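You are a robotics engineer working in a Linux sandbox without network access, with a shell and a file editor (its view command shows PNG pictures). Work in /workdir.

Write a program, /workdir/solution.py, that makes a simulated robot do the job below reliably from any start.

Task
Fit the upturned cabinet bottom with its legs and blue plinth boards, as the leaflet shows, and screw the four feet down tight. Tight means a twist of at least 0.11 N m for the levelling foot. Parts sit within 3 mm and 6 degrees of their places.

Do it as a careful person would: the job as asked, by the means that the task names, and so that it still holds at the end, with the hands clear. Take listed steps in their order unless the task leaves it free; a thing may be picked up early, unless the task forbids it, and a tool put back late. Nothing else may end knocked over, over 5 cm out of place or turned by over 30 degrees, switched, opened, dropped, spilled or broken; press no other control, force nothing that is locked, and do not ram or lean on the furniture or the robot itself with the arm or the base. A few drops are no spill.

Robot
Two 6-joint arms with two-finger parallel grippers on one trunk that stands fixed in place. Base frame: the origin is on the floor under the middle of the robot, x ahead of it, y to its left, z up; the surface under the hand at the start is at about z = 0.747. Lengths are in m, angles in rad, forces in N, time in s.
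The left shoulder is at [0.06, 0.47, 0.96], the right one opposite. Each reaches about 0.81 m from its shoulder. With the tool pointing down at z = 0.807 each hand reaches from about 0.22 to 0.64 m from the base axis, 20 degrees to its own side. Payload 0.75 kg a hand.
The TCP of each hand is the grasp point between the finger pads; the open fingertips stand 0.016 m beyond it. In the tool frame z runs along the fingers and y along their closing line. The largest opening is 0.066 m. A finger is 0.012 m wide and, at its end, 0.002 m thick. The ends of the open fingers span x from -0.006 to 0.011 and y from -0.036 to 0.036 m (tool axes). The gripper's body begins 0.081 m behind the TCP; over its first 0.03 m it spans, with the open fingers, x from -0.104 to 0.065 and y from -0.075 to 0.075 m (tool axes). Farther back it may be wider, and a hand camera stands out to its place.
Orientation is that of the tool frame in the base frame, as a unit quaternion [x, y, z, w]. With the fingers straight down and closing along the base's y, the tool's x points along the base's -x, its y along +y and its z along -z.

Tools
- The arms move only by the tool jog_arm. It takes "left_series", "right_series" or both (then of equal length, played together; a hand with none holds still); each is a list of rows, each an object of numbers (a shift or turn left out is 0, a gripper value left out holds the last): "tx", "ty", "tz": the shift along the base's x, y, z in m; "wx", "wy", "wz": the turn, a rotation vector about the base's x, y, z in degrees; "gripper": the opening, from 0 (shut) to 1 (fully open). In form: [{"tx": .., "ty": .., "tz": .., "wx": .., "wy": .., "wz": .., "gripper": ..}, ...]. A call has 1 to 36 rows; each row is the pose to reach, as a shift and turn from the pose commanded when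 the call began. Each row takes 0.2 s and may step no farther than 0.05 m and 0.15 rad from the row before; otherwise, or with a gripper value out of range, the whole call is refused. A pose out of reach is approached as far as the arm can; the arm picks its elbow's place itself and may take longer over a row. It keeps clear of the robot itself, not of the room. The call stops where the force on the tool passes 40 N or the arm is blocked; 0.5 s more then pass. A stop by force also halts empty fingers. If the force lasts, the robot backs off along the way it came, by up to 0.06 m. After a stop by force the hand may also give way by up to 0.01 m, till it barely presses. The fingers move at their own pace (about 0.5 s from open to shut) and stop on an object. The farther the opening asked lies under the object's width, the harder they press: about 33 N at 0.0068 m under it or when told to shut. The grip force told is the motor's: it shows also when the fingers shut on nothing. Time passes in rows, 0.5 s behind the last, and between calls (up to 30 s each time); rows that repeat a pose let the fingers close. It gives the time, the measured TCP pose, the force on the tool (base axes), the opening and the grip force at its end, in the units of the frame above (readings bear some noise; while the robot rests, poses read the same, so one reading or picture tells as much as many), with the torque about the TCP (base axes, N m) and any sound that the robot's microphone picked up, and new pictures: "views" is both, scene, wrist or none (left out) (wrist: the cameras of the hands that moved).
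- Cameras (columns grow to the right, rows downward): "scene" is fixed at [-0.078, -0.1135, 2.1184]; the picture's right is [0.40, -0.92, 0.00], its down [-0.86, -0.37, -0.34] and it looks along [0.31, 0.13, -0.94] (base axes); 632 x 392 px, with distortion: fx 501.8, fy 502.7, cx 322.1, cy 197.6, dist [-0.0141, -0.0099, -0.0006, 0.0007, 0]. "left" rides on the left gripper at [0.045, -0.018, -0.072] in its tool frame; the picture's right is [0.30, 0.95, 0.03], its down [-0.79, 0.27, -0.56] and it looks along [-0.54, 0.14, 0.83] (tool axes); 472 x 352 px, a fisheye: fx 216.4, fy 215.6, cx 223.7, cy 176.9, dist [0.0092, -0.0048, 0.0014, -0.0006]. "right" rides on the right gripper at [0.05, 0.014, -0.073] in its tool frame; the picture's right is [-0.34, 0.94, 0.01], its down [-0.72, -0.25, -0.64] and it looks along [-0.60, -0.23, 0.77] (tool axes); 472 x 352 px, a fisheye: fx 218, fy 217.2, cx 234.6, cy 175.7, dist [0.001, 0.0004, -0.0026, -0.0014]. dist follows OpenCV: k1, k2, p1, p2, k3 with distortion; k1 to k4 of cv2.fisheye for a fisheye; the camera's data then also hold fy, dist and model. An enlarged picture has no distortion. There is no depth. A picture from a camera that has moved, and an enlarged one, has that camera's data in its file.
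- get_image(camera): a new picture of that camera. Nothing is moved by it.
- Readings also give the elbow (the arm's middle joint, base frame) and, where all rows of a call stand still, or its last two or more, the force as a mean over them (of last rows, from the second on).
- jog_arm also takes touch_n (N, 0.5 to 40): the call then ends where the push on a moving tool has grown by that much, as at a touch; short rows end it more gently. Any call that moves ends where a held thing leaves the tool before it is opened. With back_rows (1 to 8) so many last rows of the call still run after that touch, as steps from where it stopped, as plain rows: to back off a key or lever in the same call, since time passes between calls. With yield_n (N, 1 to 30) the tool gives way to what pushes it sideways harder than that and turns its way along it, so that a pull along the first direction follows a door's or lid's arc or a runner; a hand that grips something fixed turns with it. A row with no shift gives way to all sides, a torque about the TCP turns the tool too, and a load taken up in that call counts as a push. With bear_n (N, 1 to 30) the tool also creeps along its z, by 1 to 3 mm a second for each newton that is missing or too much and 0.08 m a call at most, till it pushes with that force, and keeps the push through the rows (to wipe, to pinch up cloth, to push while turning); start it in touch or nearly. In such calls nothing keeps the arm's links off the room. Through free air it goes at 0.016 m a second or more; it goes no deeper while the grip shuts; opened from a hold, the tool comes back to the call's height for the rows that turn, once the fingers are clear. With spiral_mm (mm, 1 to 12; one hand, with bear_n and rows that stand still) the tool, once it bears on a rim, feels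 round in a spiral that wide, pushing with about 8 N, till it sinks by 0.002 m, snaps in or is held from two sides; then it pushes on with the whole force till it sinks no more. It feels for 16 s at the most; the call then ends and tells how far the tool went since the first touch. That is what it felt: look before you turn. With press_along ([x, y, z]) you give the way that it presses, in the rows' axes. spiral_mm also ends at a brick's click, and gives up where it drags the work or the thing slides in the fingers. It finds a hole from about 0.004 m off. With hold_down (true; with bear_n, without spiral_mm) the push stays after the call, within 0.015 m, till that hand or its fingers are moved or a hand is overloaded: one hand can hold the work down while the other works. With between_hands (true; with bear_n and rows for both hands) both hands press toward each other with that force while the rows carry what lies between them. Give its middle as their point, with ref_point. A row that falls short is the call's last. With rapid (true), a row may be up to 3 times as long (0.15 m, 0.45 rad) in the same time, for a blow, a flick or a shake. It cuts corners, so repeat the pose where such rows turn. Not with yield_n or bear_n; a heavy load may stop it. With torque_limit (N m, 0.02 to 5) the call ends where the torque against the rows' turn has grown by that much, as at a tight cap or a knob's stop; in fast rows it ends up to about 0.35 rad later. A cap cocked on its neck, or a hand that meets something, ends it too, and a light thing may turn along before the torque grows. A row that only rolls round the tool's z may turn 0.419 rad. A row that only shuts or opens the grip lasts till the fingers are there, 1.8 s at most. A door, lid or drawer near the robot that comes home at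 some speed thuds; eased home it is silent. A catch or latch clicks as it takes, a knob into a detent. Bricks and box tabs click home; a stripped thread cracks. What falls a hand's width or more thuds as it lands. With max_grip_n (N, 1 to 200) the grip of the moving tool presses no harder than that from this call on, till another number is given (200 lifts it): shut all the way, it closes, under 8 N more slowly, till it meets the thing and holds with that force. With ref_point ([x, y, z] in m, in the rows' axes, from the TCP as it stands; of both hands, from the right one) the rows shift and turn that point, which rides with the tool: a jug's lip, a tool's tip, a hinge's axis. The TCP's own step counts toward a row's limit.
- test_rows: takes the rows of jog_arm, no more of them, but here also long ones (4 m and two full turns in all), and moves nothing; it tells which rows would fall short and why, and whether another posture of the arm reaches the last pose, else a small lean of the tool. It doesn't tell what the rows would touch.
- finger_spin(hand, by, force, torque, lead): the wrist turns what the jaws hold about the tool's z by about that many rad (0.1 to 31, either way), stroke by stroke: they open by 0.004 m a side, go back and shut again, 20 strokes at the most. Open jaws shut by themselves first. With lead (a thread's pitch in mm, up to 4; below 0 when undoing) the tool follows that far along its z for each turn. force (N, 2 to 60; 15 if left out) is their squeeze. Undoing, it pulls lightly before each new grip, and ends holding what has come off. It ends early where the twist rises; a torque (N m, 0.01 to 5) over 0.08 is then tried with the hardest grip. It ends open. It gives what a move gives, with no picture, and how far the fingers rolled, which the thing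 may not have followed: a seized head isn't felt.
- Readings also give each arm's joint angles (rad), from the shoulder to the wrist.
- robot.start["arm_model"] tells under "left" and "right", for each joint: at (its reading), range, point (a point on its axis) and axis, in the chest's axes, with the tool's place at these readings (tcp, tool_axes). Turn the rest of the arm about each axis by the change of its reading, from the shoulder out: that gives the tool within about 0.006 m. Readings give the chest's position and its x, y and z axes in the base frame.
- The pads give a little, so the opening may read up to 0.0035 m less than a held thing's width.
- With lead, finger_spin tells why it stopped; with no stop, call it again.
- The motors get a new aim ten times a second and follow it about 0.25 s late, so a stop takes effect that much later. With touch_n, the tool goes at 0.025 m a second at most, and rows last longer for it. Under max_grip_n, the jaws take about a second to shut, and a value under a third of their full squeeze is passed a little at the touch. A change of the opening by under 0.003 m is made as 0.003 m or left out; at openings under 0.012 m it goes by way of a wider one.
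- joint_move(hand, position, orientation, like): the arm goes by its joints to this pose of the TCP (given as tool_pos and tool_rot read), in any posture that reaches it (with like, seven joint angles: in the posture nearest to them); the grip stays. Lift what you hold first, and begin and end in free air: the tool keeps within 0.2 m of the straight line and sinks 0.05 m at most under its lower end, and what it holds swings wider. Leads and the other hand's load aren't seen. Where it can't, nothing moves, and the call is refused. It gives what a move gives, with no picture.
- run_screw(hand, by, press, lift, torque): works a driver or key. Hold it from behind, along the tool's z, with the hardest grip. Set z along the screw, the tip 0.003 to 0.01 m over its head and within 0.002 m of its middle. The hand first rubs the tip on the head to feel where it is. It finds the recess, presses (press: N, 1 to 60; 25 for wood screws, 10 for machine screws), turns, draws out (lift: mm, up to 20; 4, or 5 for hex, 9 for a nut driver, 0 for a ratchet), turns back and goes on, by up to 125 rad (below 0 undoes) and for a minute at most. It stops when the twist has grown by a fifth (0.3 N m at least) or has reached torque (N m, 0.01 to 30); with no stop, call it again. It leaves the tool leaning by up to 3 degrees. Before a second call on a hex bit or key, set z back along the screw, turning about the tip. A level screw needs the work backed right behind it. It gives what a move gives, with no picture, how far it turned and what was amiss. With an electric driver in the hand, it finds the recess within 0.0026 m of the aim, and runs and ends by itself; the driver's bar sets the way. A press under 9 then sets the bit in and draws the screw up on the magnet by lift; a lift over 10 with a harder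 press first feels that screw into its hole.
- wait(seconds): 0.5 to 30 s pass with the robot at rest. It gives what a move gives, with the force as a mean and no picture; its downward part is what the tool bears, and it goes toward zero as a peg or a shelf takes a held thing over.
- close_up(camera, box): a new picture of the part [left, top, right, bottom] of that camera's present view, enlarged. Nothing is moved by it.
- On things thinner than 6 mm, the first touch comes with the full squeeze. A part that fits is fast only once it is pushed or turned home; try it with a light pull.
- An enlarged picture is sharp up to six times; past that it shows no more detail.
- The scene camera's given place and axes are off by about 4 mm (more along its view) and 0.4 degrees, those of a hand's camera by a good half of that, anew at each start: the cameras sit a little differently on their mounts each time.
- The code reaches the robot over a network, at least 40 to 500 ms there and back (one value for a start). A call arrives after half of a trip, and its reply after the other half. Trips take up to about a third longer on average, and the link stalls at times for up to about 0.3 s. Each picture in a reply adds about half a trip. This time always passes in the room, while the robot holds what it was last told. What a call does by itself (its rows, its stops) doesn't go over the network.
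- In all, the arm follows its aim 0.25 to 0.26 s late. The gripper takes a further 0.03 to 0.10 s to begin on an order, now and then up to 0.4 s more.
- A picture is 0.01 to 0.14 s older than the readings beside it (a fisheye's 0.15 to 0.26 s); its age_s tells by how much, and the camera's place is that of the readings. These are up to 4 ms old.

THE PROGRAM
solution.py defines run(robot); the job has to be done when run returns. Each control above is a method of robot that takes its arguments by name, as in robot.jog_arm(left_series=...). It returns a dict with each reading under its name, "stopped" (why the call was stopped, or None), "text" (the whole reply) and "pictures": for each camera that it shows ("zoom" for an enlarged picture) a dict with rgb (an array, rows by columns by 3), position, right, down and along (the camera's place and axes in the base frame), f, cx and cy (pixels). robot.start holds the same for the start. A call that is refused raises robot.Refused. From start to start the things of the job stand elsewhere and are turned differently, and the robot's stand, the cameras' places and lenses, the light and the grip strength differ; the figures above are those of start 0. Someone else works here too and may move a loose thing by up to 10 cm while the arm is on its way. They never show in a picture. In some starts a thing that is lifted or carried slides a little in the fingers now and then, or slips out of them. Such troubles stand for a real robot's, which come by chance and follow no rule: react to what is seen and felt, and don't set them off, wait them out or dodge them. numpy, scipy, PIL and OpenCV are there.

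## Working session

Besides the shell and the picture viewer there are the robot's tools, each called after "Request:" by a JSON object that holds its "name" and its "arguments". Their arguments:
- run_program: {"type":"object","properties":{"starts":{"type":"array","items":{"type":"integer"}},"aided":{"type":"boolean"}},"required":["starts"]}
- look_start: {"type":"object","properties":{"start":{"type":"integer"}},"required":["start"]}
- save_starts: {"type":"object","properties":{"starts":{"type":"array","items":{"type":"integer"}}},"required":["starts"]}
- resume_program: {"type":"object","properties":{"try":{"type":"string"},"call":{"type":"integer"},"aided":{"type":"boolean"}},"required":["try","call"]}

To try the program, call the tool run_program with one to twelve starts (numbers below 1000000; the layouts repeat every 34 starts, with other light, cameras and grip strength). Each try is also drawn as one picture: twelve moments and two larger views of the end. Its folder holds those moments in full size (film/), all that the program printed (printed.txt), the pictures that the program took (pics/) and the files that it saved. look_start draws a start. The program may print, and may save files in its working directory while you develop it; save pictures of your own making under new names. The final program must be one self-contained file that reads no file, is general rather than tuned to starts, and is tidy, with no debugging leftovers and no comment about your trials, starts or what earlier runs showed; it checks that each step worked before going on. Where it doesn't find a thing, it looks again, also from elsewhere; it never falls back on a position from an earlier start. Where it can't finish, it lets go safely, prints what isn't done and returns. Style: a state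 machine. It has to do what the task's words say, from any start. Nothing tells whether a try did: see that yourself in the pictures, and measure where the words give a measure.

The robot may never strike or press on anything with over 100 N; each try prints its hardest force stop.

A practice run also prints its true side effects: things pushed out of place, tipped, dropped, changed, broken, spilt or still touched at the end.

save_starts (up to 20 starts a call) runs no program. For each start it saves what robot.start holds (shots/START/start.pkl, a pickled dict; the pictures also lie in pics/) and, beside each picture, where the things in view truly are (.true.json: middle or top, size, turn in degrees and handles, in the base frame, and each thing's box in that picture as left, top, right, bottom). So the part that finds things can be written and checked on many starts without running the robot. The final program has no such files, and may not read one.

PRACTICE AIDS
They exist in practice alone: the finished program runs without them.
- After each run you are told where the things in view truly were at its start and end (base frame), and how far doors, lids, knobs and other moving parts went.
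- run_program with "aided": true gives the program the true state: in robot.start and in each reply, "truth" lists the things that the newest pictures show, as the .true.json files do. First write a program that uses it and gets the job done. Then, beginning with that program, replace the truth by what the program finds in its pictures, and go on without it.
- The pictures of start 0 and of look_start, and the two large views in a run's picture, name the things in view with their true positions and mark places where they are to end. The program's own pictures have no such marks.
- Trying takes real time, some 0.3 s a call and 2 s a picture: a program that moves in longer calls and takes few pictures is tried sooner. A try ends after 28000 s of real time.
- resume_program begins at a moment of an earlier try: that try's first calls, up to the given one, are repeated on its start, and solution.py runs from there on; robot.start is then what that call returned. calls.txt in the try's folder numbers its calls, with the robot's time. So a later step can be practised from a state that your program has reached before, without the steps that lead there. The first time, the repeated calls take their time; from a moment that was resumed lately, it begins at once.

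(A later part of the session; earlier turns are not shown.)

```bash
cd /workdir && cat ex.py devlog.py sh.py lg.py tmp/dd.sh; ls runs tmp; cat runs/026_start0/out.txt | head -80
```

```text
from dev import *
def tru(j,tag,names=('levelling foot','square leg')):
    a=j.arm; g=j.move.goal[:3,3]
    v=a.zoom(apply(j.move.goal,j.shape.corners),60); Image.fromarray(lift(v.rgb)).save('e%03d.jpg'%G.R.n)
    o=[]
    for t in G.R.truth or []:
        if t['name'] in names and norm(np.array(t['centre'][:2])-g[:2])<0.03: o.append('%s %s %s'%(t['name'][-4:],f1(np.array(t['centre'])*1e3),{k:v for k,v in t.items() if k not in('name','centre','box','size','top')}))
    print(tag,'#%d'%G.R.n,'F',f1(a.force),'M',a.torque,'w%.1f'%(a.width*1e3),f1(gap(j.move.goal,a.carried)*U) if a.held is not None else '',' | '.join(o))
def e1(robot,ck):
    def patch(j):
        a=j.arm; goal=j.move.goal; k=j.kit.k; depth,lead=j.slot.depth*k*MM,j.slot.lead*k*MM
        a.jog(np.zeros((1,6))); G.R.get_image(camera='scene')
        for t in G.R.truth:
            if t['name'] in KIND: print(t['name'],f1(at(inv(j.kit.P),t['centre'])*1e3),t.get('turn'),end='; ')
        print(); print([t for t in G.R.truth if t['name']=='levelling foot'][0])
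        j.check_hand(goal)
        S=longest_stroke(a,goal[:3,3],a.tool_for(goal),j.kit.terrain(j.part),j.grasps.opening)
        print('stroke',len(S)*5,a.joints(S[[0,-1]]))
        goal=j.move.goal=S[0]@inv(a.tool_for(goal))@goal
        j.hover(goal,depth+9*MM,lead,tries=1); j.check_hand(goal); j.hover(goal,depth+4.5*MM,lead); tru(j,'hover')
        short=j.press(goal,4,3*MM,lead); tru(j,'pressed %.1f'%(short*1e3))
        pt=at(inv(a.T)@a.carried,lead)
        pickle.dump((G.R,j,'finish'),open('ck%d.pkl'%G.R.n,'wb'))
        S=shift(np.outer(short-np.arange(len(S))/72*THREAD_PITCH,Z))@S
        for i in range(0,len(S)-1,8):
            a.wind(S[i+1:i+9],pt,4); tru(j,'turn %d'%(5*min(i+8,len(S)-1)))
        pickle.dump((G.R,j,'finish'),open('ck%d.pkl'%G.R.n,'wb'))
    drive(robot,ck,until=lambda j,n:True,patch=patch)
def brief(j,tag,r=None):
    a=j.arm; print(tag,'#%d'%G.R.n,'F',f1(a.force),'M',a.torque,'w%.1f'%(a.width*1e3),'z%.1f'%(a.T[2,3]*1e3),'q6 %.3f'%a.chain.angles(a.reading)[5],extra(r) if r else '')
def e2(robot,ck):
    def patch(j):
        a=j.arm; goal=j.move.goal; k=j.kit.k; lead=j.slot.lead*k*MM
        a.jog(np.zeros((1,6)))
        S0=longest_stroke(a,goal[:3,3],goal@j.move.grasp,j.kit.terrain(j.part),j.grasps.opening)
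        h=gap(goal,a.carried)[2]; pt=at(inv(j.move.grasp),lead); j.part.T=a.carried; a.held=None
        for n in range(5):
            a.relax(); a.grip(j.grasps.opening)
            up=shift((h+0.012)*Z)@S0
            a.follow(np.r_[a.straight(up[-1],0.008),a.joints(up[::-3])])
            a.poise(up[0]); tru(j,'above')
            fit=j.locate([a.zoom(apply(j.part.T,j.shape.corners),45)],covariance(2*MM,[0.02,0.02,0.2])); j.part.T=fit.T
            d=gap(goal,fit.T); print('  seen',f1(d*U),'expected %.1f'%(h*1e3)); h=d[2]
            S=shift(np.outer(h-np.arange(len(S0))/72*2.3*MM,Z)+np.r_[d[:2],0])@S0
            a.line(S[0],0.006,free=False); a.grip(0); brief(j,'gripped %s'%f1(gap(S[0],a.T)*U))
            pickle.dump((G.R,j,'finish'),open('ck%d.pkl'%G.R.n,'wb')); pickle.dump((S,pt),open('S%d.pkl'%G.R.n,'wb'))
            if h>3.5*MM: r=a.wind(S[1:],pt,4,torque_limit=0.15); brief(j,'wound',r)
            else:
                for i in range(0,len(S)-1,3):
                    r=a.wind(S[i+1:i+4],pt,4); brief(j,'turn %d'%(5*min(i+3,len(S)-1)),r)
                    if a.torque[2]>0.3: tru(j,'tight')
                    if extra(r) or a.torque[2]>1.2: return
            h-=len(S)/72*2.3*MM
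    drive(robot,ck,until=lambda j,n:True,patch=patch)
def e3(robot):
    R=devlog.Logged(robot); j=Job(R); G.R=R; a=j.arms['left']; j.level=0.9
    T=pose(rot(0.3*Z)@DOWN,[0.47,0.14,0.90]); j.travel(T); a.poise(T); Q=rot(heading(T[:3,3]-a.chain.shoulder)*Z); sys.stdout=open('out.txt','w',1)
    def series(tag,f,n,**k):
        o=[]
        for i in range(n):
            r=a.jog(np.reshape(f(i),(-1,6)),**k); o.append(np.r_[np.array(r['left_joint angles'])[[0,1,3,4,5,6]]*1e3,np.array(r['left_tool_pos'])@Q*1e3,r['left_force']@Q])
        o=np.array(o); o[:,:9]-=o[0,:9]; print(tag)
        for c,name in enumerate('q1 q2 q3 q4 q5 q6 r t z Fr'.split()):
            if abs(o[:,c]).max()>0.25: print('  %-3s'%name,' '.join('%4.0f'%v if c<6 or c>8 else '%4.1f'%v for v in o[:,c]))
    def joint(m,d):
        return lambda i: gap(a.command,a.chain.tool(a.chain.angles(a.command)+d*np.eye(6)[m]))
    def again(): a.poise(T,tries=1)
    def centre(): a.poise(T,tries=1); a.relax(); a.jog(np.zeros((3,6)))
    o=unit((T[:3,3]-a.chain.shoulder)*[1,1,0]); t=np.cross(Z,o)
    centre(); series('spin 2 x4',lambda i:[np.r_[0,0,0,0,0,0.002]]*4,16)
    centre(); series('bend x2',lambda i:[joint(4,0.002)(i)]*2,16)
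    centre(); series('bend x4',lambda i:[joint(4,0.002)(i)]*4,16)
    centre(); series('bend wiggle z',lambda i:joint(4,0.002)(i)+np.outer([1,-1,1,0],np.r_[0,0,0.5*MM,0,0,0]),16)
    centre(); series('bend wiggle t',lambda i:joint(4,0.002)(i)+np.outer([1,-1,1,0],np.r_[1.1*MM*t,0,0,0]),16)
    centre(); series('roll x4',lambda i:[joint(3,0.002)(i)]*4,16)
    centre(); series('spin 40 x2',lambda i:[np.r_[0,0,0,0,0,0.04]]*2,12)
    centre(); series('spin 40 x4',lambda i:[np.r_[0,0,0,0,0,0.04]]*4,12)
    centre(); series('bend / tiny z',lambda i:joint(4,0.004)(i) if i%3==0 else np.r_[0,0,0.2*MM*(-1)**(i%3),0,0,0],21)
    centre(); series('z +- ',lambda i:np.r_[0,0,0.5*MM*(1 if (i+4)%16<8 else -1),0,0,0],20)
    R.save()
import pickle,glob,sys,types,os,time
def build():
    src=''.join(open(f).read() for f in sorted(glob.glob('/workdir/src/[a-z]_*.py')))
    open('asm_src.py','w').write(src)
    m=types.ModuleType('asm'); sys.modules['asm']=m
    exec(compile(src,os.path.abspath('asm_src.py'),'exec'),m.__dict__); return m
class Logged:
    """robot wrapper: counts calls, keeps replies, survives pickling"""
    real=None
    def __init__(s,robot): Logged.real=robot; s.start=robot.start; s.Refused=robot.Refused; s.n=0; s.log=[]; s.truth=robot.start.get('truth')
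    def __getstate__(s): return {'n':s.n}
    def __setstate__(s,d): s.__dict__.update(d); s.log=[]; s.start=Logged.real.start if Logged.real else None; s.Refused=Logged.real.Refused if Logged.real else Exception; s.truth=None
    def __getattr__(s,name):
        if name.startswith('__'): raise AttributeError(name)
        def f(**k):
            r=getattr(Logged.real,name)(**k); s.n+=1
            s.log.append((s.n,name,k,r)); s.truth=r.get('truth',s.truth)
            return r
        return f
    def save(s): pickle.dump(s.log,open('log.pkl','wb'))
def checkpoint(obj,n): pickle.dump(obj,open(f'ck{n}.pkl','wb'))
import sys,glob
from PIL import Image,ImageDraw
d=glob.glob('/workdir/runs/'+sys.argv[1]+'*')[0]; cols=int(sys.argv[2]); size=int(sys.argv[3])
fs=[f for p in sys.argv[4:] for f in sorted(glob.glob(d+'/'+p+'*'))if f[-3:] in('jpg','png')]
W=Image.new('RGB',(size*cols,size*((len(fs)+cols-1)//cols)))
for i,f in enumerate(fs):
    im=Image.open(f).convert('RGB'); s=size/max(im.size); im=im.resize((int(im.width*s),int(im.height*s)),Image.LANCZOS); ImageDraw.Draw(im).text((3,3),f.split('/')[-1],fill=(255,255,0)); W.paste(im,(i%cols*size,i//cols*size))
W.save('/workdir/tmp/m.png')
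import sys,pickle,glob,numpy as np
np.set_printoptions(precision=1,suppress=True,linewidth=220)
d=glob.glob('/workdir/runs/'+sys.argv[1]+'*')[0]; L=pickle.load(open(d+'/log.pkl','rb'))
a,b=int(sys.argv[2]),int(sys.argv[3]); h='right'
for n,name,k,r in L:
    if 'left_series' in k or k.get('hand')=='left': h='left'
    if 'right_series' in k or k.get('hand')=='right': h='right'
    if not a<=n<=b: continue
    if h+'_tool_pos' not in r: print(n,name,k); continue
    rows=k.get(h+'_series',[{}]); l=rows[-1]
    ex=[t for t in r['text'].split('\n') if not t.startswith(('left_','right_','chest','truth','clock')) and 'joints allow' not in t]
    print(n,h[0],len(rows),np.array([l.get(c,0)*(1e3 if c[0]=='t' else 1) for c in('tx','ty','tz','wx','wy','wz')]),{x:y for x,y in k.items() if x not in(h+'_series','press_along')} or '','pos',np.array(r[h+'_tool_pos'])*1e3,'F',np.array(r[h+'_force']),'M',r[h+'_torque'],'w %.1f %.0fN'%(r[h+'_gripper_width']*1e3,r[h+'_finger_force']),' | '.join(ex)[:230])
cd /workdir; export OMP_NUM_THREADS=1; (python tmp/$1.py 0 2 > tmp/o0.txt 2>&1 &  python tmp/$1.py 1 2 > tmp/o1.txt 2>&1; wait); cat tmp/o0.txt tmp/o1.txt
runs:
003_start6
005_start6
006_start6
007_start17
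007_start20
007_start30
008_start15
008_start25
008_start8
009_start8
010_start8
011_start25
012_start25
013_start25
014_start25
015_start25
016_start25
017_start0
017_start1
017_start2
018_start10
018_start13
018_start14
018_start21
018_start22
018_start24
018_start29
018_start31
018_start49
018_start51
018_start54
018_start64
019_start0
019_start21
019_start25
019_start54
020_start0
021_start0
022_start0
023_start0
024_start0
025_start0
026_start0

tmp:
D23.pkl
_all.py
a1.py
a2.py
a3.py
asm_src.py
c1.py
cal15.pkl
cal15b.pkl
cal25.pkl
cal25b.pkl
cal8.pkl
cal8b.pkl
d1.py
d2.py
dd.sh
e1.py
e2.py
e3.py
ed.py
f1.py
f2.py
f3.py
g1.py
g17.png
g2.py
g20.png
g3.py
g30.png
inst.pkl
j1.py
jogs23.pkl
k1.py
k2.py
m.png
m1.py
m2.py
m3.py
m4.py
m5.py
o0.txt
o1.txt
p1.py
p2.py
p2b.py
p3.py
p4.py
p5.py
p6.py
p7.py
panels.pkl
pl1.py
pl2.py
pnp.pkl
q1.py
q2.py
s0.png
s1.png
s1.py
s2.py
s3.py
shape0.py
src_019
v1.py
w1.py
w2.py
spin 2 x4
  q3     0    0    0   -2   -2   -2   -2   -2   -4   -4   -4   -4   -4   -4   -4   -4
  q4     0    0    0    0    0    0    0    0    5    5    5    3    3    3    3    3
  q5     0    0    0    0   -2   -2   -2   -2    2    2    2    0    0    0   -5   -7
  q6     0    0    1    3    3    3    3    3    8    8    8   21   21   21   24   24
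  r    0.0  0.0  0.1  0.4  0.5  0.5  0.5  0.5  0.4  0.3  0.4  0.6  0.5  0.5  1.7  1.9
  t    0.0  0.0 -0.0  0.0  0.0  0.0  0.0  0.0 -0.8 -0.7 -0.8 -0.6 -0.5 -0.5 -0.5 -0.6
  z    0.0  0.0  0.0  0.5  0.5  0.5  0.5  0.5  0.6  0.6  0.6  0.6  0.6  0.6  0.5  0.5
  Fr    -8   -8   -1   -8   -1   -1   -0   -1   -8   -5   -6   -7   -6   -6    4    2
bend x2
  q3     0    0    0    2    0    0    0    0    0    0    0    0    0    0    0    0
  q5     0    0    0   -2   16   16   16   12   12   24   24   24   24   24   22   35
  r    0.0  0.0  0.0 -0.4 -3.3 -3.3 -3.3 -2.8 -2.8 -4.8 -5.0 -5.0 -4.8 -4.8 -4.6 -6.9
  z    0.0  0.0  0.0 -0.7 -0.5 -0.5 -0.5 -0.5 -0.5  0.0  0.1  0.1  0.1  0.1  0.0  0.1
  Fr    -2    5    4    9   -7   -6   -3    4    3   -9  -10   -6   -2    2    5   -7
bend x4
  q2     0    0    0    2    2    2    2    2    2    0    2    2    0    2    0    0
  q3     0    9    9    9    9    9    9    9    9    9    9    9    9    9    9    9
  q4     0   -2   -2    2    2    2    0    0    0    0    0    0    0   -2   -2   -2
  q5     0   -2   -2    8    8    8   15   15   15   15   22   22   21   27   27   27
  q6     0    0    0   -1   -1   -1   -1   -1   -1   -1   -1   -1   -1   -1   -1   -1
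  r    0.0 -2.1 -2.1 -4.4 -4.4 -4.4 -5.8 -5.8 -5.8 -5.8 -7.0 -7.0 -6.9 -8.2 -8.2 -8.2
  t    0.0  0.5  0.5 -0.2 -0.2 -0.2 -0.2 -0.2 -0.2 -0.2  0.4  0.4  0.5  0.7  0.7  0.7
  z    0.0 -2.8 -2.8 -2.7 -2.7 -2.7 -2.8 -2.8 -2.8 -2.8 -2.7 -2.7 -2.7 -2.8 -2.8 -2.8
  Fr     8    3    6   -5   -1   -1   -4   -5   -2    5   -2   -2    7   -1    6    6
bend wiggle z
  q3     0    0    0    0    0    0    0    2    2    2    2    2    2    2    2    2
  q5     0   -2   -5   -5   -7    3    3    9    9    5    5   16   16   16   16   26
  r    0.0  0.1  1.1  1.1  1.2 -0.8 -0.8 -1.9 -1.9 -1.6 -1.5 -3.5 -3.5 -3.5 -3.5 -5.3
  z    0.0  0.0  0.0  0.0 -0.3 -0.2 -0.2 -0.4 -0.4 -0.5 -0.5 -0.5 -0.5 -0.5 -0.5 -0.5
  Fr   -10   -4    4    6    6   -2   -2   -9   -3    5    3   -7   -3   -1   -0   -9
bend wiggle t
  q2     0   -1   -1   -1    0    0   -1   -1   -1   -1    0   -1    0   -1   -1   -1
  q3     0    1    0    1   -6   -6   -6   -6   -6   -6   -6   -6   -6   -6   -2   -2
  q5     0   -1   -1   -1   13   13    7    7   11   11   18   18   25   25   21   21
  r    0.0  0.0  0.1  0.2 -1.2 -1.2 -0.2 -0.2 -1.1 -1.2 -2.3 -2.5 -3.6 -3.7 -3.7 -3.7
  t    0.0  0.0 -0.0 -0.4 -0.2 -0.2 -0.2 -0.2 -0.4 -0.3 -0.3 -0.3 -0.2 -0.2 -0.2 -0.2
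  z    0.0  0.0  0.0  0.0  1.6  1.6  1.7  1.7  1.6  1.6  1.8  1.8  1.8  1.8  0.9  0.9
  Fr   -10   -2   -4    2   -7   -5    7    3   -2    3   -1    1   -6    1   -0    5
roll x4
  q3     0    1    1    5    5    5    5    5    5    5    5    5    5    5    5    5
  q4     0    0    0    0    0  -14  -14  -14  -14  -14  -14  -16  -26  -26  -26  -26
  q5     0   -4   -4   -5   -5    0    0    0    0    0   -2   -2   -4   -4   -4   -4
  r    0.0  0.2  0.2 -0.4 -0.4 -1.2 -1.2 -1.2 -1.2 -1.2 -1.2 -1.2 -0.5 -0.5 -0.5 -0.5
  t    0.0  0.3  0.3  0.3  0.3  3.0  3.0  3.0  3.0  3.0  2.9  3.3  5.0  5.0  5.0  5.0
  z    0.0 -0.4 -0.4 -1.5 -1.5 -1.3 -1.3 -1.3 -1.3 -1.3 -1.3 -1.3 -1.3 -1.3 -1.3 -1.3
  Fr     4    7    7   10    9   -3    4    4    4    1    8    6    6    6    6    5
spin 40 x2
  q1     0    0    0    0    0    0    0    0    2    2    2    2
  q4     0   -4   -5   -5   -7  -10   -9  -12  -16  -12  -16  -17
  q5     0   -1   -5    4    2    2    4    4    2    6    6    6
  q6     0   42   78  118  164  204  241  284  328  359  408  445
  r    0.0  0.2  0.9 -0.8 -0.5 -0.5 -0.8 -0.9 -0.5 -1.1 -1.1 -1.2
  t    0.0  0.3  0.8  0.9  1.4  1.8  1.4  1.9  1.6  1.0  1.5  1.5
  Fr     0    2    7   -1    1   -4   -6   -9   -1   -5   -4   -2
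spin 40 x4
  q1     0    0    0    0    0    0    0    0    2    2    2    4
  q2     0    0    0    0    0    0   -1    0    0    0    0    0
  q3     0    0    0   -2   -2   -4   -4   -4   -4   -4   -4   -4
  q4     0   -2   -5   -7   -7   -9   -7  -11  -12  -16  -16  -19
  q5     0    2    4    0    7    0   -1    7    7    7    9    9
  q6     0   47   80  123  164  205  246  288  326  370  408  452
  r    0.0 -0.3 -0.7  0.6 -0.5  0.9  1.3 -0.2 -0.2 -0.2 -0.7 -0.6
  t    0.0  0.4  0.9  1.2  1.3  1.6  1.4  1.5  1.7  1.8  1.7  1.3
  z    0.0  0.0  0.0  0.5  0.7  1.2  1.2  1.1  1.2  1.2  1.2  1.0
  Fr    -2   -7   -7    2   -7    2    6   -0   -0    0   -3   -7
bend / tiny z
  q3     0    0    0    1    1    1   -2   -2   -2   -2   -2   -2   -2   -2   -2   -2   -2   -2   -2   -2   -2
  q5     0    0    0    0    0    0   14   14   14   14   14   14   13   11   11   18   18   18   18   18   18
  r    0.0  0.0  0.0  0.2  0.2  0.2 -2.1 -2.1 -2.1 -2.1 -2.1 -2.1 -1.6 -1.6 -1.6 -2.8 -2.8 -2.8 -2.8 -2.8 -2.8
  z    0.0  0.0  0.0 -0.1 -0.1 -0.1  1.1  1.2  1.1  1.1  1.1  1.1  1.1  1.1  1.1  1.2  1.2  1.2  1.0  1.0  1.0
  Fr    -2   -2   -4    5    5    6   -8   -8    0   -0   -0    1    6    5    6   -1    1    1    3    3    3
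z +- 
  q3     0    0    0    0    0    0    0    0    0    0    0    0    0    0    0    0    2    2    2    0
  q5     0    0    0    0    0    0    0    0    0    0   -4   -4   -4   -4   -4   -4   -4   -4   -4    0
  r    0.0  0.0  0.0  0.0  0.0  0.0  0.1  0.1  0.1  0.1  0.5  0.7  0.7  0.7  0.7  0.7  0.6  0.6  0.6 -0.1
  Fr     5    5    4    5    5    4    1    1   -1    1    3    6    5    5    1    8    9    9    8    2
```

View /workdir/start0/pics/000_scene.png

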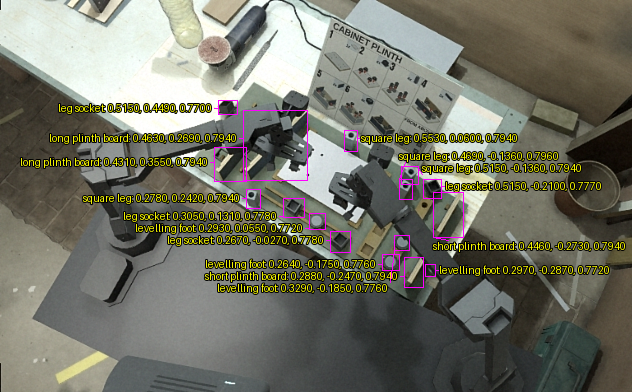

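```bash
cd /workdir && for r in 019_start0 019_start25 019_start54; do echo == $r; head -c 600 runs/$r/printed.txt; grep -c hover runs/$r/trace.txt; done; sed -n 20,110p runs/019_start25/trace.txt | cut -c1-170
```

```text
== 019_start0
12 done {'seek_panel': 1, 'survey': 1, 'choose': 17, 'approach': 17, 'grasp': 15, 'carry': 14, 'insert': 13, 'release': 13, 'verify': 12, 'set_down': 1, 'start_thread': 1} real 1200
28
== 019_start25
12 done {'seek_panel': 1, 'survey': 1, 'choose': 14, 'approach': 14, 'grasp': 14, 'carry': 14, 'insert': 13, 'release': 13, 'verify': 12, 'set_down': 1, 'start_thread': 1} real 1265
29
== 019_start54
3 done {'seek_panel': 1, 'survey': 1, 'choose': 87, 'approach': 86, 'grasp': 3, 'carry': 3, 'insert': 3, 'release': 3, 'verify': 3, 'inspect': 1} real 889
6
    grip 0.0 -> 30.2 F [1.3 -1.9 7.3] [0.2 -0.1 0.1 0.3 0.1 0.4]
CARRY #25 t=110 real=148 
     see socket 0.68 166 [0.6 -0.4 -0.1 0.8 -0.2 0.2] #29
     see panel 0.83 283 [-1.2 -1.7 0.8 0.2 0.2 -0.1] #29
INSERT #29 t=119 real=160 
    hover 19.2 [-1.0 -0.0 17.2 0.2 0.2 -0.4] F [-2.4 1.2 1.4] #30
     see socket 0.66 165 [0.0 0.0 0.1 0.0 -0.2 0.1] #32
     see panel 0.93 218 [-0.1 0.3 0.5 -0.0 0.0 0.0] #32
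    hover 14.7 [1.4 1.0 15.1 0.0 -0.2 0.0] F [0.4 -0.8 2.4] #35
    press 8 [0.0 0.2 0.8 0.0 -0.0 -0.0] F [-1.5 1.2 11.4] load 9 #41
    press 22 [0.2 -0.0 0.7 0.0 -0.0 -0.0] F [-5.2 4.6 21.5] load 23 #44
RELEASE #45 t=141 real=191 
    grip 40.3 -> 40.3 F [0.7 -0.5 0.3] 
VERIFY #47 t=144 real=193 
     see panel 0.92 300 [-0.4 0.2 0.7 -0.1 0.1 0.1] #49
     see socket 0.78 364 [-0.2 -0.1 -0.6 0.0 -0.0 -0.1] #49
     see socket 0.53 410 [-0.6 0.4 0.3 0.7 0.9 -0.2] #49
    misfit [0.1 -0.1 0.3 0.1 -0.0 -0.1] True
CHOOSE #49 t=144 real=195 
APPROACH #49 t=144 real=196 far right socket right cost 0.0 final True lean 0/0 at [256.7 9.6 780.9]
     see socket 0.85 189 [0.7 4.3 1.6 0.0 0.4 0.6] #54
     see socket 0.64 207 [0.9 4.4 1.5 0.2 -0.2 0.5] #54
     see socket 0.82 188 [-0.0 -0.2 0.3 0.0 -0.3 -0.0] #56
     see socket 0.60 207 [0.2 -0.4 0.4 -0.2 -1.3 -0.2] #56
GRASP #56 t=171 real=212 
    grip 0.0 -> 30.2 F [-1.8 -4.5 3.9] [1.7 0.4 1.6 0.1 -0.0 0.2]
CARRY #58 t=175 real=214 
     see socket 0.76 163 [3.6 -0.1 0.0 0.9 0.1 0.5] #62
     see work 0.80 447 [-0.5 4.7 -0.5 0.2 -0.1 0.1] #62
INSERT #62 t=182 real=223 
    hover 19.2 [-0.8 0.3 20.5 0.3 -0.1 -0.4] F [1.2 1.5 2.7] #63
     see socket 0.76 165 [0.1 0.0 -0.1 -0.1 -0.1 -0.2] #65
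     see work 0.78 420 [0.3 -0.1 -0.0 -0.1 0.1 0.0] #65
    hover 14.7 [-0.4 0.3 14.5 0.2 0.0 -0.2] F [2.5 1.4 2.0] #66
    press 8 [-1.1 0.1 1.1 0.1 0.2 0.2] F [-5.8 -6.2 11.2] load 9 #72
    press 22 [-0.7 0.2 0.9 -0.0 0.1 0.0] F [-7.0 -8.3 21.7] load 23 #75
RELEASE #76 t=200 real=249 
    grip 40.3 -> 40.3 F [-3.8 -4.5 -0.8] 
VERIFY #78 t=203 real=251 
     see work 0.76 452 [0.1 -0.5 0.4 0.1 0.2 -0.2] #80
     see socket 0.74 376 [0.7 0.2 -0.7 0.1 -0.1 0.1] #80
     see socket 0.54 386 [0.5 -0.3 -0.1 -0.6 -0.1 0.0] #80
    misfit [-0.1 0.1 0.5 -0.1 -0.0 0.1] True
CHOOSE #80 t=203 real=253 
APPROACH #80 t=203 real=253 near left socket left cost 0.0 final True lean 0/0 at [250.1 -62.1 779.8]
     see socket 0.77 178 [0.5 0.3 2.8 0.0 -0.2 2.6] #85
     see socket 0.52 203 [0.0 1.3 3.6 2.3 1.6 2.3] #85
     see socket 0.75 185 [-0.2 -0.2 0.1 -0.7 0.1 0.1] #88
     see socket 0.58 206 [-0.8 2.2 3.2 2.9 -0.1 0.2] #88
GRASP #88 t=236 real=272 
    grip 0.0 -> 30.2 F [-1.1 2.9 5.8] [0.4 -0.0 1.5 0.2 -0.2 -0.1]
CARRY #90 t=239 real=275 
     see socket 0.71 165 [1.4 -0.1 -0.1 0.1 0.4 -0.1] #94
     see work 0.70 528 [-0.0 -0.8 0.2 -0.1 -0.1 0.0] #94
INSERT #94 t=248 real=284 
    hover 19.2 [-0.7 0.1 17.8 0.2 0.1 0.0] F [-2.0 1.4 2.5] #95
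     see socket 0.69 165 [0.0 -0.0 -0.0 0.4 -0.0 0.0] #97
     see work 0.69 452 [-0.0 0.4 -0.0 0.0 -0.0 -0.0] #97
    hover 14.7 [0.5 -0.6 15.6 -0.0 -0.0 -0.1] F [-0.1 -1.1 2.4] #99
    press 8 [0.2 -0.1 3.8 0.1 0.0 -0.1] F [2.9 -1.7 14.4] load 9 #104
    press 22 [0.3 -0.2 3.4 0.1 0.0 0.3] F [-0.5 2.4 22.3] load 23 #106
     see socket 0.69 165 [0.0 -0.4 -2.8 0.5 -0.1 -0.2] #110
     see work 0.65 447 [-0.1 0.1 0.2 0.0 0.0 0.0] #110
    hover 14.7 [-0.1 -0.3 16.8 -0.1 -0.0 -0.1] F [-0.3 -1.3 2.1] #112
    press 9 [0.3 0.2 0.4 0.2 0.2 -0.1] F [-0.8 1.4 11.4] load 10 #118
    press 22 [0.6 -0.2 0.2 -0.1 0.1 0.1] F [-0.5 1.4 22.4] load 23 #121
RELEASE #122 t=284 real=339 
    grip 40.3 -> 40.3 F [-0.8 1.0 0.4] 
VERIFY #124 t=288 real=342 
     see work 0.67 608 [0.1 -0.2 0.4 -0.0 -0.0 0.0] #126
     see socket 0.79 364 [-0.5 0.2 -0.2 -0.0 -0.3 0.0] #126
     see socket 0.53 406 [-0.7 0.4 0.1 0.4 0.4 -0.1] #126
    misfit [-0.1 0.1 0.3 -0.0 -0.1 0.1] True
CHOOSE #126 t=288 real=344 
APPROACH #126 t=288 real=344 near right socket right cost 0.1 final True lean 0/0 at [262.2 69.8 780.9]
     see socket 0.83 188 [1.6 0.6 1.2 -0.0 0.3 -0.6] #131
     see socket 0.63 206 [1.6 0.3 1.7 -0.6 0.1 -0.5] #131
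     see socket 0.79 188 [-0.1 0.0 0.1 0.3 -0.1 -0.0] #134
     see socket 0.60 207 [0.1 -0.0 0.1 -0.0 -1.1 -0.4] #134
GRASP #134 t=318 real=362 
    grip 0.0 -> 30.2 F [3.6 7.2 5.8] [0.1 0.5 1.3 0.3 -0.2 -0.3]
CARRY #136 t=322 real=365 
     see socket 0.75 164 [1.1 -0.3 0.2 0.6 -0.0 0.0] #140
     see work 0.60 814 [-0.4 -0.1 -0.6 -0.1 0.1 0.0] #140
INSERT #140 t=330 real=376 
    hover 19.2 [1.0 0.6 20.6 0.1 -0.2 -0.4] F [1.4 1.5 1.5] #141
     see socket 0.76 165 [0.0 0.0 -0.0 0.0 -0.2 -0.1] #143
     see work 0.60 680 [-0.1 0.6 0.8 -0.1 -0.1 0.1] #143
    hover 14.7 [0.0 0.1 16.6 0.1 -0.1 0.0] F [1.9 0.9 3.1] #144
    press 8 [-0.1 0.3 1.5 -0.1 0.1 0.1] F [-2.1 -1.9 10.3] load 9 #150
    press 22 [-0.2 0.7 1.1 0.2 0.1 0.1] F [-3.7 -4.8 21.7] load 23 #153
```

```bash
cd /workdir && cat runs/025_start0/out.txt | head -70 | cut -c1-150
```

```text
spin +-10
  q5     0    0    0    0    2    2    4    4    4    4    4    4    4    4
  r    0.0 -0.1 -0.1 -0.1 -0.2 -0.2 -0.6 -0.6 -0.7 -0.7 -0.6 -0.6 -0.6 -0.6
  Fr    -7   -3   -3   -3   -4   -5   -9   -9   -6   -6   -9   -9   -5   -5
spin 2
  q2     0    0    0    0    0    0    0    0    0    0    0    0    0    0    4    4    4    4    4    7
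  q3     0    0    0    0    0    0    0    0    0    0    1    1    1    1    1    1    1    1    1    1
  q4     0    0    0    0   -1   -1   -1   -1   -1   -3   -3   -3   -3   -3   -5   -5   -5   -5   -5   -5
  q5     0    0    0    0    0    0    0    0    0    0   -1   -1    0    0    4    4    4    4    4    4
  q6     0    0    0    0    0    0    0    0    0   11   11   11   11   11   23   23   23   23   23   23
  r    0.0  0.0  0.0 -0.1 -0.0 -0.0 -0.0 -0.0 -0.1 -0.2 -0.6 -0.9 -1.1 -1.1 -1.8 -1.8 -1.6 -1.6 -1.6 -2.0
  t    0.0  0.0  0.0  0.1  0.4  0.4  0.4  0.4  0.4  0.7  0.9  1.0  0.9  0.9  1.3  1.3  1.3  1.3  1.3  1.2
  z    0.0  0.0  0.0  0.0 -0.1 -0.1 -0.1 -0.1 -0.1 -0.3 -0.8 -1.4 -1.4 -1.4 -2.8 -2.8 -2.8 -2.8 -2.8 -4.7
  Fr     2    2    2    2    2    2    1    2    1    1    3   -2   -1   -2   -6   -6   -0   -4   -4   -9
spin 40
  q2     0    0    2    0    6    6    6    6    6    6    6    6    7    7
  q3     0    0    0    0    0    0    0    0    0    0    0    0   -2   -2
  q4     0    0   -1   -1   -3    0    0   -5   -1   -1   -1   -1   -1   -3
  q5     0   -3    0   -2    4    0    5    4    0    2    9    4   11    4
  q6     0   38   82  122  162  197  237  283  319  359  398  441  478  520
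  r    0.0  0.5 -0.2  0.3 -1.1 -0.3 -1.3 -0.9 -0.1 -0.8 -1.7 -0.6 -1.9 -0.3
  t    0.0  0.0  0.4  0.4  0.8  0.1 -0.0  1.1  0.2  0.2  0.4  0.6  0.6  0.7
  z    0.0 -0.3 -0.4 -0.4 -2.4 -2.6 -2.5 -2.5 -2.5 -2.5 -2.7 -2.9 -3.1 -3.0
  Fr    -4    3   -4    1   -7   -1   -4   -2   -4   -5  -10   -2  -11   -3
spin 10 x3 rows
  q1     0   -2   -2   -2   -2   -2   -2   -2   -2   -2   -2   -2   -2   -2
  q2     0    3    5    5    5    5    5    5    5    5    5    5    5    5
  q4     0    4    2    2    2    2    2    2    2    2    2    2    2    2
  q5     0    5    7    7    7    7    5    5    5    5    5    5    5    5
  q6     0    3   14   24   33   42   57   66   75   83   96  104  117  127
  r    0.0 -1.0 -1.4 -1.4 -1.4 -1.4 -1.0 -1.0 -1.0 -1.0 -1.1 -1.1 -1.1 -1.1
  t    0.0  0.6  0.8  0.8  0.8  0.8  0.8  0.8  0.8  0.8  0.9  0.9  0.9  0.9
  z    0.0 -1.8 -3.4 -3.4 -3.4 -3.4 -3.4 -3.4 -3.4 -3.4 -3.4 -3.4 -3.4 -3.4
  Fr     1   -3   -3   -2   -2   -2   -2   -2   -3   -3    1    1    1    1
tang .5
  q1     0   -2   -2   -3   -3   -5   -7   -7   -9   -9  -10  -10  -12  -12  -14  -14  -16  -16  -16  -17
  q2     0    0    0    2    2    2    2    2    2    2    2    2    2    2    2    2    2    2    2    2
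  q3     0    3    3    3    3    3    3    3    3    3    3    3    3    3    3    1    1    1    1    1
  q4     0    0   -1   -1   -1   -1   -1   -1   -1   -1   -1   -1   -1   -1   -1   -1   -1   -1   -1   -1
  q5     0   -2   -2   -2   -2    0    0    0    0    0    0    0    0    0    0    0    0    0    0    0
  q6     0   -2   -2   -2   -2   -4   -5   -5   -5   -7   -9   -9   -9  -11  -12  -12  -14  -14  -16  -16
  r    0.0 -0.6 -0.7 -0.8 -0.8 -1.0 -1.0 -0.7 -0.8 -0.7 -0.7 -0.8 -0.7 -0.8 -0.8 -0.8 -0.8 -0.8 -0.8 -0.8
  t    0.0  1.4  1.6  1.9  2.2  2.9  3.6  4.3  4.6  5.2  5.8  6.2  6.3  6.8  7.2  7.7  8.2  8.7  9.1  9.5
  z    0.0 -0.7 -0.8 -1.8 -1.9 -1.8 -1.8 -1.8 -1.8 -2.0 -2.0 -1.9 -1.9 -1.9 -1.9 -1.9 -1.7 -1.7 -1.9 -1.9
  Fr     2    1    1   -1    2   -2   -1   -1   -1   -1    1    0    0    0    1    1    0    0    0   -0
tang 3
  q1     0   -7  -12  -18  -24  -30  -35  -40  -45  -51  -58  -65
  q2     0    1    5    5    5    5    5    5    7    8   10   10
  q3     0    1    0    0    0    0    0    0    0    0   -2   -6
  q5     0    0    0    0    2    2    2    4    5    5    5    9
  q6     0   -5  -12  -17  -24  -28  -33  -40  -47  -50  -55  -62
  r    0.0 -0.1 -0.7 -0.8 -0.9 -1.2 -1.2 -1.3 -2.1 -2.2 -2.3 -2.4
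  t    0.0  3.4  5.8  8.6 12.3 15.2 17.8 20.6 23.8 26.1 29.7 33.4
  z    0.0 -0.9 -2.4 -2.2 -2.4 -2.8 -2.9 -2.7 -3.4 -4.3 -4.8 -3.9
  Fr     1   -1   -5   -3   -6   -2   -2   -2   -9  -10  -11  -11
rad .3
  q2     0    0    4    4    5    5    9    9    9    9   12   16   16   19   19   21   21   21   21   21
  q3     0    0    0    0    0    0   -2   -2   -2   -2   -7  -14  -16  -18  -19  -23  -23  -23  -23  -23
  q5     0    0    0    0    0    0    5    5    5    5    7   12   12   12   12   14   14   14   14   14
  q6     0    0    0    0    0    0    2    0    0    0    0    2    2    2    2    2    2    2    2    2
  r    0.0  0.0 -0.3 -0.3 -0.7 -0.7 -1.6 -1.6 -1.6 -1.6 -0.5  0.3  0.3  0.5  1.1  1.4  1.4  1.4  1.4  1.4
  z    0.0  0.0 -2.1 -2.1 -3.1 -3.2 -4.6 -4.6 -4.6 -4.6 -4.9 -4.1 -4.0 -5.0 -5.0 -5.3 -5.3 -5.3 -5.3 -5.3
  Fr     2    2   -4   -3   -5   -6  -12  -11  -11  -10  -12  -12   -7  -12  -12  -12  -12  -11  -12  -12
rad -.3
  q1     0    0    0   -2   -2   -2   -2   -2   -2   -2   -2   -2   -2   -2   -2   -2   -2   -2   -2   -2
  q2     0    0    0   -2   -2   -2   -2   -2   -2   -2   -2   -2   -2   -2   -2   -2   -2   -2   -2   -2
  q3     0    0    4    7    7    7   11   18   19   19   19   19   19   25   25   25   25   32   32   40
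  q5     0    0   -2   -3   -3   -3   -5   -7   -7   -9   -9   -9   -9  -12  -12  -12  -12  -16  -16  -19
  r    0.0 -0.1 -1.1 -1.4 -1.4 -1.4 -2.0 -3.5 -3.6 -3.5 -3.5 -3.5 -3.5 -4.4 -4.4 -4.4 -4.4 -5.3 -5.3 -7.2
  z    0.0  0.0 -1.2 -1.8 -1.8 -1.8 -3.1 -5.2 -5.3 -5.4 -5.5 -5.5 -5.5 -7.0 -7.0 -7.0 -7.0 -9.2 -9.2 -11.5
```

```bash
cd /workdir && head -150 runs/023_start0/trace.txt | cut -c1-175
```

```text
ENTER #536 t=950 real=1 
    hover 20.0 [0.5 1.5 19.3 0.1 -0.1 -0.1] F [-1.0 1.2 1.2] #537
     see foot 0.70 160 [0.0 0.0 -0.0 0.0 -0.1 -0.1] #539
     see work 0.62 1006 [0.1 -0.2 0.6 -0.0 -0.0 0.1] #539
    opening [0.1 -0.0 0.0 0.0 0.0 0.0]
    line_up [0.2 1.2 18.0 0.1 -0.2 -0.1] #542
    press 2 to 16.5 [0.7 2.0 14.0 0.5 -0.3 -0.1] F [-7.1 5.7 0.8] load 0.0 #543
    line_up [0.5 -0.6 13.0 -0.2 -0.3 0.2] #546
    press 4 to 7.0 [0.4 -1.1 13.0 -0.3 -0.3 0.2] F [-0.6 0.2 2.4] load 4.9 #548
BACK_OUT #548 t=960 real=17 
ENTER #550 t=963 real=21 
    hover 20.0 [1.2 0.0 18.2 0.3 -0.4 0.2] F [-3.4 1.2 2.2] #553
     see foot 0.70 160 [0.0 0.0 0.0 -0.0 -0.1 -0.0] #555
     see work 0.63 1013 [0.4 -0.3 0.9 -0.0 -0.1 0.1] #555
    opening [-0.0 0.3 0.0 0.0 0.0 0.0]
    line_up [1.0 2.6 13.6 1.0 -0.3 0.1] #558
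    press 2 to 16.5 [1.0 2.6 13.6 1.0 -0.3 0.1] F [-10.8 7.4 -1.0] load 0.0 #558
    line_up [-0.2 -0.8 14.8 0.2 0.1 -0.2] #561
    press 4 to 7.0 [-0.9 -3.6 13.3 -0.5 0.2 -0.2] F [-3.3 1.2 6.8] load 5.2 #564
BACK_OUT #564 t=977 real=39 
ENTER #566 t=979 real=43 
    hover 20.0 [-1.7 0.1 21.2 -0.1 0.2 0.2] F [1.6 -1.3 2.2] #569
     see foot 0.69 161 [-0.1 -0.1 0.1 -0.1 0.1 -0.0] #571
     see work 0.63 993 [0.2 -0.4 0.8 -0.0 -0.1 0.1] #571
    opening [0.0 0.3 0.0 0.0 0.0 0.0]
    line_up [-0.3 0.8 17.0 0.3 -0.0 -0.3] #574
    press 2 to 16.5 [-0.3 1.1 15.0 0.3 -0.0 -0.3] F [2.6 -2.6 1.4] load 0.9 #576
    line_up [-0.2 0.8 13.9 0.3 -0.1 -0.0] #579
    press 5 to 7.0 [-0.8 -0.5 9.0 0.1 0.1 -0.0] F [6.6 -6.2 9.7] load 5.5 #583
SCREW #583 t=996 real=66 
    wind 244 left [0.8 -1.6 1.5 0.4 -0.0 0.3] F [-5.1 3.0 -0.6] M [-0.13 -0.02  0.07] w41.0 h 8.4
RELEASE #585 t=1009 real=108 
    grip 50.7 -> 50.8 F [-8.7 6.1 -1.6] 
CHOOSE #588 t=1013 real=115 
APPROACH #588 t=1013 real=115 far left foot left cost 0.0 final True lean 0/1 at [490.7 135.6 861.1]
     see foot 0.77 177 [-0.3 -0.1 -2.4 -0.0 0.4 1.7] #591
     see foot 0.71 180 [-0.3 0.2 0.1 -0.2 0.2 1.5] #595
GRASP #595 t=1033 real=130 
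    grip 0.0 -> 41.0 F [-1.8 1.7 2.2] [0.6 0.4 1.8 0.1 -0.4 -0.1]
SCREW #597 t=1037 real=136 
    wind 332 left [0.8 0.5 0.0 -0.0 0.3 0.3] F [9.2 -7.5 1.9] M [ 0.14 -0.02  0.11] w40.7 h 5.6
RELEASE #600 t=1061 real=209 
    grip 50.7 -> 50.8 F [-4.6 1.9 -0.7] 
CHOOSE #603 t=1065 real=215 
APPROACH #603 t=1065 real=216 far left foot left cost 0.0 final True lean 0/1 at [490.1 136.8 856.1]
     see foot 0.77 171 [0.6 -1.1 0.2 0.2 -0.0 2.3] #606
     see foot 0.73 180 [-0.1 -0.0 -0.2 0.0 0.2 2.3] #608
GRASP #608 t=1082 real=229 
    grip 0.0 -> 41.0 F [5.8 -4.3 5.9] [-0.1 0.1 -1.3 -0.4 0.4 -0.2]
SCREW #611 t=1086 real=233 
    wind 332 left [-0.5 0.0 0.3 -0.5 0.3 0.1] F [6.6 -6.6 1.4] M [-0.02  0.03  0.11] w41.0 h 3.2
RELEASE #614 t=1104 real=295 
    grip 50.7 -> 50.8 F [6.2 -3.5 1.4] 
CHOOSE #617 t=1108 real=303 
APPROACH #617 t=1108 real=303 far left foot left cost 0.0 final True lean 0/1 at [490.8 135.3 853.4]
     see foot 0.79 178 [-0.1 0.2 -0.5 0.6 0.3 2.9] #620
     see foot 0.74 178 [-0.1 -0.1 0.1 0.0 0.1 2.9] #624
GRASP #624 t=1129 real=319 
    grip 0.0 -> 40.0 F [-5.7 5.2 1.9] [1.9 -1.8 4.7 0.0 0.1 -0.1]
SCREW #627 t=1133 real=325 
     !! #629 stopped in row 11 (left hand): the torque grew by the amount asked; the commanded pose is now the measured one | stopped in row 11 (left hand): the torque grew by
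    wind 332 left [1.5 0.1 1.1 1.2 -0.3 153.1] F [4.3 -2.6 2.6] M [0.12 0.16 0.01] w40.0 h 0.9
RELEASE #629 t=1148 real=376 
    grip 50.7 -> 51.1 F [-0.1 -0.2 -1.4] 
CHOOSE #632 t=1152 real=381 
APPROACH #632 t=1152 real=382 far left foot left cost 0.0 final True lean 0/1 at [492.4 134.4 851.1]
     see foot 0.77 177 [-1.7 1.3 0.2 -0.3 -0.3 -2.5] #635
     see foot 0.72 178 [-0.3 0.6 0.1 -0.2 0.2 -2.5] #638
GRASP #638 t=1164 real=390 
    grip 0.0 -> 40.3 F [1.1 -2.5 3.4] [2.8 -1.3 3.5 0.3 -0.6 0.0]
SCREW #641 t=1168 real=394 
     !! #642 stopped in row 3 (left hand): the torque grew by the amount asked; the commanded pose is now the measured one | stopped in row 3 (left hand): the torque grew by t
    wind 332 left [1.7 -1.3 2.3 0.1 -0.1 -32.2] F [5.7 -4.4 1.8] M [-0.1   0.03 -0.01] w40.7 h 0.6
RELEASE #642 t=1169 real=398 
    grip 50.7 -> 50.8 F [0.0 0.9 -0.9] 
VERIFY #645 t=1173 real=404 
     see work 0.57 1583 [0.3 -0.6 0.5 -0.2 -0.1 -0.1] #647
     see foot 0.75 358 [-1.3 0.8 0.6 0.1 0.0 0.6] #647
    misfit [1.1 0.6 1.0 0.4 0.1 5.3] True
CHOOSE #647 t=1173 real=406 
APPROACH #647 t=1173 real=407 far right foot right cost 2.1 final True lean 14/15 at [329.0 -184.7 780.4]
     see foot 0.72 163 [-0.9 -0.9 -2.7 -0.7 0.1 1.4] #652
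     see foot 0.68 186 [-0.1 -0.2 3.8 -0.3 -0.4 1.3] #655
     see foot 0.69 184 [0.2 0.1 0.2 -0.1 -0.1 1.3] #657
GRASP #657 t=1203 real=427 
    grip 0.0 -> 41.0 F [-1.8 -2.2 4.7] [0.7 -0.1 -0.3 0.3 0.1 -0.4]
CARRY #660 t=1206 real=431 
     see foot 0.66 163 [-0.3 0.2 -0.1 -0.2 -1.0 0.3] #664
     see work 0.63 1192 [-1.7 -0.3 0.2 0.1 0.3 -0.6] #664
ENTER #664 t=1216 real=442 
    hover 20.0 [-0.6 0.5 17.5 0.1 -0.1 -0.1] F [2.4 3.0 1.3] #666
     see foot 0.68 164 [0.2 0.0 -0.3 -0.2 0.3 0.5] #668
     see work 0.61 930 [-0.3 -0.2 0.1 0.1 0.0 -0.1] #668
    opening [-0.0 0.0 0.0 0.0 0.0 0.0]
    line_up [1.0 1.2 15.6 0.4 0.0 0.5] #671
    press 2 to 16.5 [1.0 1.2 15.6 0.4 0.0 0.5] F [-1.1 -1.5 0.2] load 0.0 #671
    line_up [1.4 1.5 16.3 0.4 0.0 0.4] #674
    press 4 to 7.0 [0.9 -1.3 9.2 -0.1 -0.1 0.2] F [5.6 5.9 9.1] load 4.6 #679
SCREW #679 t=1232 real=466 
    wind 20 left [0.9 -0.1 0.5 -0.0 -0.1 -0.3] F [-3.3 -5.4 -1.0] M [-0.05  0.09  0.09] w41.0 h 9.5
RELEASE #680 t=1233 real=472 
    grip 50.7 -> 51.1 F [3.0 4.9 -0.5] 
CHOOSE #683 t=1237 real=478 
APPROACH #683 t=1237 real=478 far right foot right cost 1.1 final True lean 15/15 at [466.4 -9.8 862.7]
     see foot 0.70 185 [-0.7 -0.3 -2.2 -0.3 0.7 1.4] #685
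     see foot 0.72 182 [-0.2 -0.3 -0.1 -0.4 0.2 1.2] #688
GRASP #688 t=1246 real=486 
    grip 0.0 -> 41.0 F [-7.2 -7.2 2.0] [0.2 0.1 3.2 0.7 0.2 -0.1]
SCREW #691 t=1250 real=491 
    wind 52 left [-0.4 0.9 0.2 0.3 0.2 0.2] F [-7.3 -10.8 -0.2] M [ 0.23 -0.08  0.1 ] w41.0 h 9.8
RELEASE #692 t=1254 real=503 
    grip 50.7 -> 51.1 F [7.3 9.8 1.4] 
CHOOSE #695 t=1258 real=509 
APPROACH #695 t=1258 real=509 far right foot right cost 0.0 final True lean 23/22 at [465.2 -8.9 859.8]
     see foot 0.72 187 [0.5 -1.6 0.3 -0.5 -0.1 2.0] #697
     see foot 0.77 186 [0.5 -0.3 0.1 0.0 -0.0 1.7] #701
GRASP #701 t=1270 real=519 
    grip 0.0 -> 41.0 F [10.0 8.7 -0.4] [-0.6 -0.6 -0.4 0.2 -0.0 0.4]
SCREW #703 t=1272 real=523 
    wind 136 left [-0.4 0.5 -0.3 -0.1 0.1 -0.0] F [-7.4 -11.6 0.1] M [ 0.17 -0.04  0.12] w41.0 h 8.4
RELEASE #704 t=1282 real=554 
    grip 50.7 -> 50.8 F [7.5 10.4 -0.7] 
CHOOSE #707 t=1286 real=561 
APPROACH #707 t=1286 real=561 far right foot right cost 0.0 final True lean 15/15 at [466.0 -9.6 861.0]
     see foot 0.70 186 [-0.3 -0.2 -4.9 -0.8 0.2 1.4] #709
     see foot 0.72 186 [1.2 0.3 2.9 -0.0 0.0 1.6] #713
     see foot 0.68 186 [-0.1 -0.2 0.4 -0.1 -0.2 1.6] #716
GRASP #716 t=1301 real=572 
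    grip 0.0 -> 40.3 F [0.2 1.1 0.4] [-0.5 -0.4 -8.9 -0.3 -0.1 0.3]
SCREW #719 t=1306 real=578 
    wind 116 left [2.1 -2.4 -1.3 0.3 -0.2 0.0] F [-11.2 -13.2 6.6] M [-0.37  0.15  0.15] w40.3 h 6.8
RELEASE #720 t=1312 real=601 
    grip 50.7 -> 50.4 F [4.9 8.0 -0.1] 
CHOOSE #723 t=1316 real=608 
APPROACH #723 t=1316 real=608 far right foot right cost 0.0 final True lean 15/15 at [469.2 -12.0 857.2]
     see foot 0.72 181 [-2.0 2.5 0.9 -1.2 0.3 1.2] #725
     !! #726 None | right hand out of reach, approached as far as the arm can: row 1 (row 1: the arm is stretched; short by 0.013 m and 0.035 rad)
     see foot 0.69 185 [-0.7 -0.5 -2.8 -0.1 0.6 1.4] #729
     see foot 0.68 185 [0.4 0.2 2.7 0.0 -0.2 1.4] #733
     !! #735 None | right hand out of reach, approached as far as the arm can: row 1 (row 1: the arm is stretched; short by 0.016 m and 0.035 rad)
     see foot 0.70 183 [-0.1 -0.5 -0.5 -0.3 0.1 1.6] #737
GRASP #737 t=1336 real=624 
    grip 0.0 -> 41.0 F [12.5 12.1 0.2] [-0.5 -0.2 -2.3 0.8 -1.5 0.1]
SCREW #740 t=1340 real=628 
    wind 116 left [1.0 -1.2 0.0 -0.0 0.0 0.1] F [-1.3 -2.2 6.9] M [-0.33  0.23  0.08] w40.7 h 6.2
RELEASE #741 t=1349 real=658 
    grip 50.7 -> 50.8 F [9.4 12.1 -0.3] 
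CHOOSE #744 t=1353 real=665 
APPROACH #744 t=1353 real=665 far right foot right cost 0.0 final True lean 23/23 at [468.0 -11.1 859.6]
     see foot 0.75 188 [-1.8 1.3 -4.1 -0.4 -0.0 1.0] #746
```

```bash
cd /workdir && cat tmp/pl2.py; cat off.py | head -40; cat dv.py | head -60
```

```text
import sys; sys.path.insert(0,'/workdir')
import os,glob; os.chdir('/workdir/tmp')
from dev import *
cv2.setNumThreads(1)
for d in sorted(glob.glob('/workdir/runs/01[789]_*/job.pkl'))[int(sys.argv[1])::int(sys.argv[2])]:
    j=load(d)
    if not j.sightings: continue
    kit=Kit(); kit.settle(j.kit.P,j.kit.k); j.kit=kit; j.surveys=9; j.arm=j.arms['left']; j.arm.clock=0
    c=d.replace('job','loose')
    if os.path.exists(c): kit.loose=load(c)
    else: j.scan(j.views); pickle.dump(kit.loose,open(c,'wb'))
    t0=time.time(); line=''
    for s in kit.slots:
        st=j.choose()
        if st.__name__=='approach':
            m=j.move; lean=lambda T:np.arccos(min(1,-(T@m.grasp)[2,2]))/DEG
            line+=' %s%s%.1f%s'%(s.kind[:2],m.arm.side[0].upper(),m.cost,'' if m.final else '*'); kit.loose.remove(j.part)
        else: line+=' %s-NONE(%d)'%(s.kind,sum(p.kind==s.kind for p in kit.loose))
        s.done=True
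    print(d[23:25],'%.0fs'%(time.time()-t0),line,flush=True)
import sys,os; sys.path.insert(0,'/workdir'); os.chdir('/workdir/tmp')
from dev import *
def openrun(run,ck):
    R,j,name=pickle.load(open('/workdir/runs/%s/ck%d.pkl'%(run,ck),'rb')); return j
_logs={}
def log(run):
    if run not in _logs: _logs[run]={n:(name,k,r) for n,name,k,r in pickle.load(open('/workdir/runs/%s/log.pkl'%run,'rb'))}
    return _logs[run]
def views_at(j,run,n):
    L=log(run); ns=[n]
    while L[ns[0]-1][0]!='jog_arm': ns.insert(0,ns[0]-1)
    a=j.arm=j.arms[L[n][1]['camera']]; a._absorb(L[ns[0]-1][2])
    vs=[a._view(list(L[i][2]['pictures'].values())[0]) for i in ns]
    return vs
import glob,pickle,os,sys,time
sys.path.insert(0,"/workdir")
_src=''.join(open(f).read() for f in sorted(glob.glob('/workdir/src/[a-z]_*.py')))
open('/workdir/tmp/_all.py','w').write(_src)
exec(compile(_src,'/workdir/tmp/_all.py','exec'))
from PIL import Image
np.set_printoptions(precision=2,suppress=True,linewidth=200)
def load(p): return pickle.load(open(p,'rb'))
def lift(rgb,g=.6): return (255*(rgb/255.)**g).astype(np.uint8)
def overlay(view,items,z=2,others=Solids(),g=.6,crop=None):
    im=cv2.resize(lift(view.rgb,g),None,fx=z,fy=z,interpolation=cv2.INTER_CUBIC)
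    for it in items:
        sh,T=it[:2]; col=it[2] if len(it)>2 else (255,0,0)
        e=sh.edges[seen_edges(sh,T,view.eye,others+view.fingers)]
        uv=view.project(apply(T,e[:,:3]))
        for u,v in uv[view.usable(uv)]:
            cv2.circle(im,(int((u+.5)*z*4-2),int((v+.5)*z*4-2)),4,col,-1,cv2.LINE_AA,2)
    if crop is not None:
        u,v=view.project(crop[0]); r=crop[1]
        im=cv2.getRectSubPix(im,(2*r,2*r),(float((u+.5)*z),float((v+.5)*z)))
    return im
def sheet(ims,cols,path='/workdir/tmp/m.png',scale=1):
    w=max(i.shape[1] for i in ims);h=max(i.shape[0] for i in ims)
    W=Image.new('RGB',(w*cols,h*((len(ims)+cols-1)//cols)))
    for i,im in enumerate(ims): W.paste(Image.fromarray(im),((i%cols)*w,(i//cols)*h))
    if scale!=1: W=W.resize((int(W.width*scale),int(W.height*scale)),Image.LANCZOS)
    W.save(path)
KIND={'leg socket':'socket','square leg':'leg','levelling foot':'foot','long plinth board':'long','short plinth board':'short'}
```

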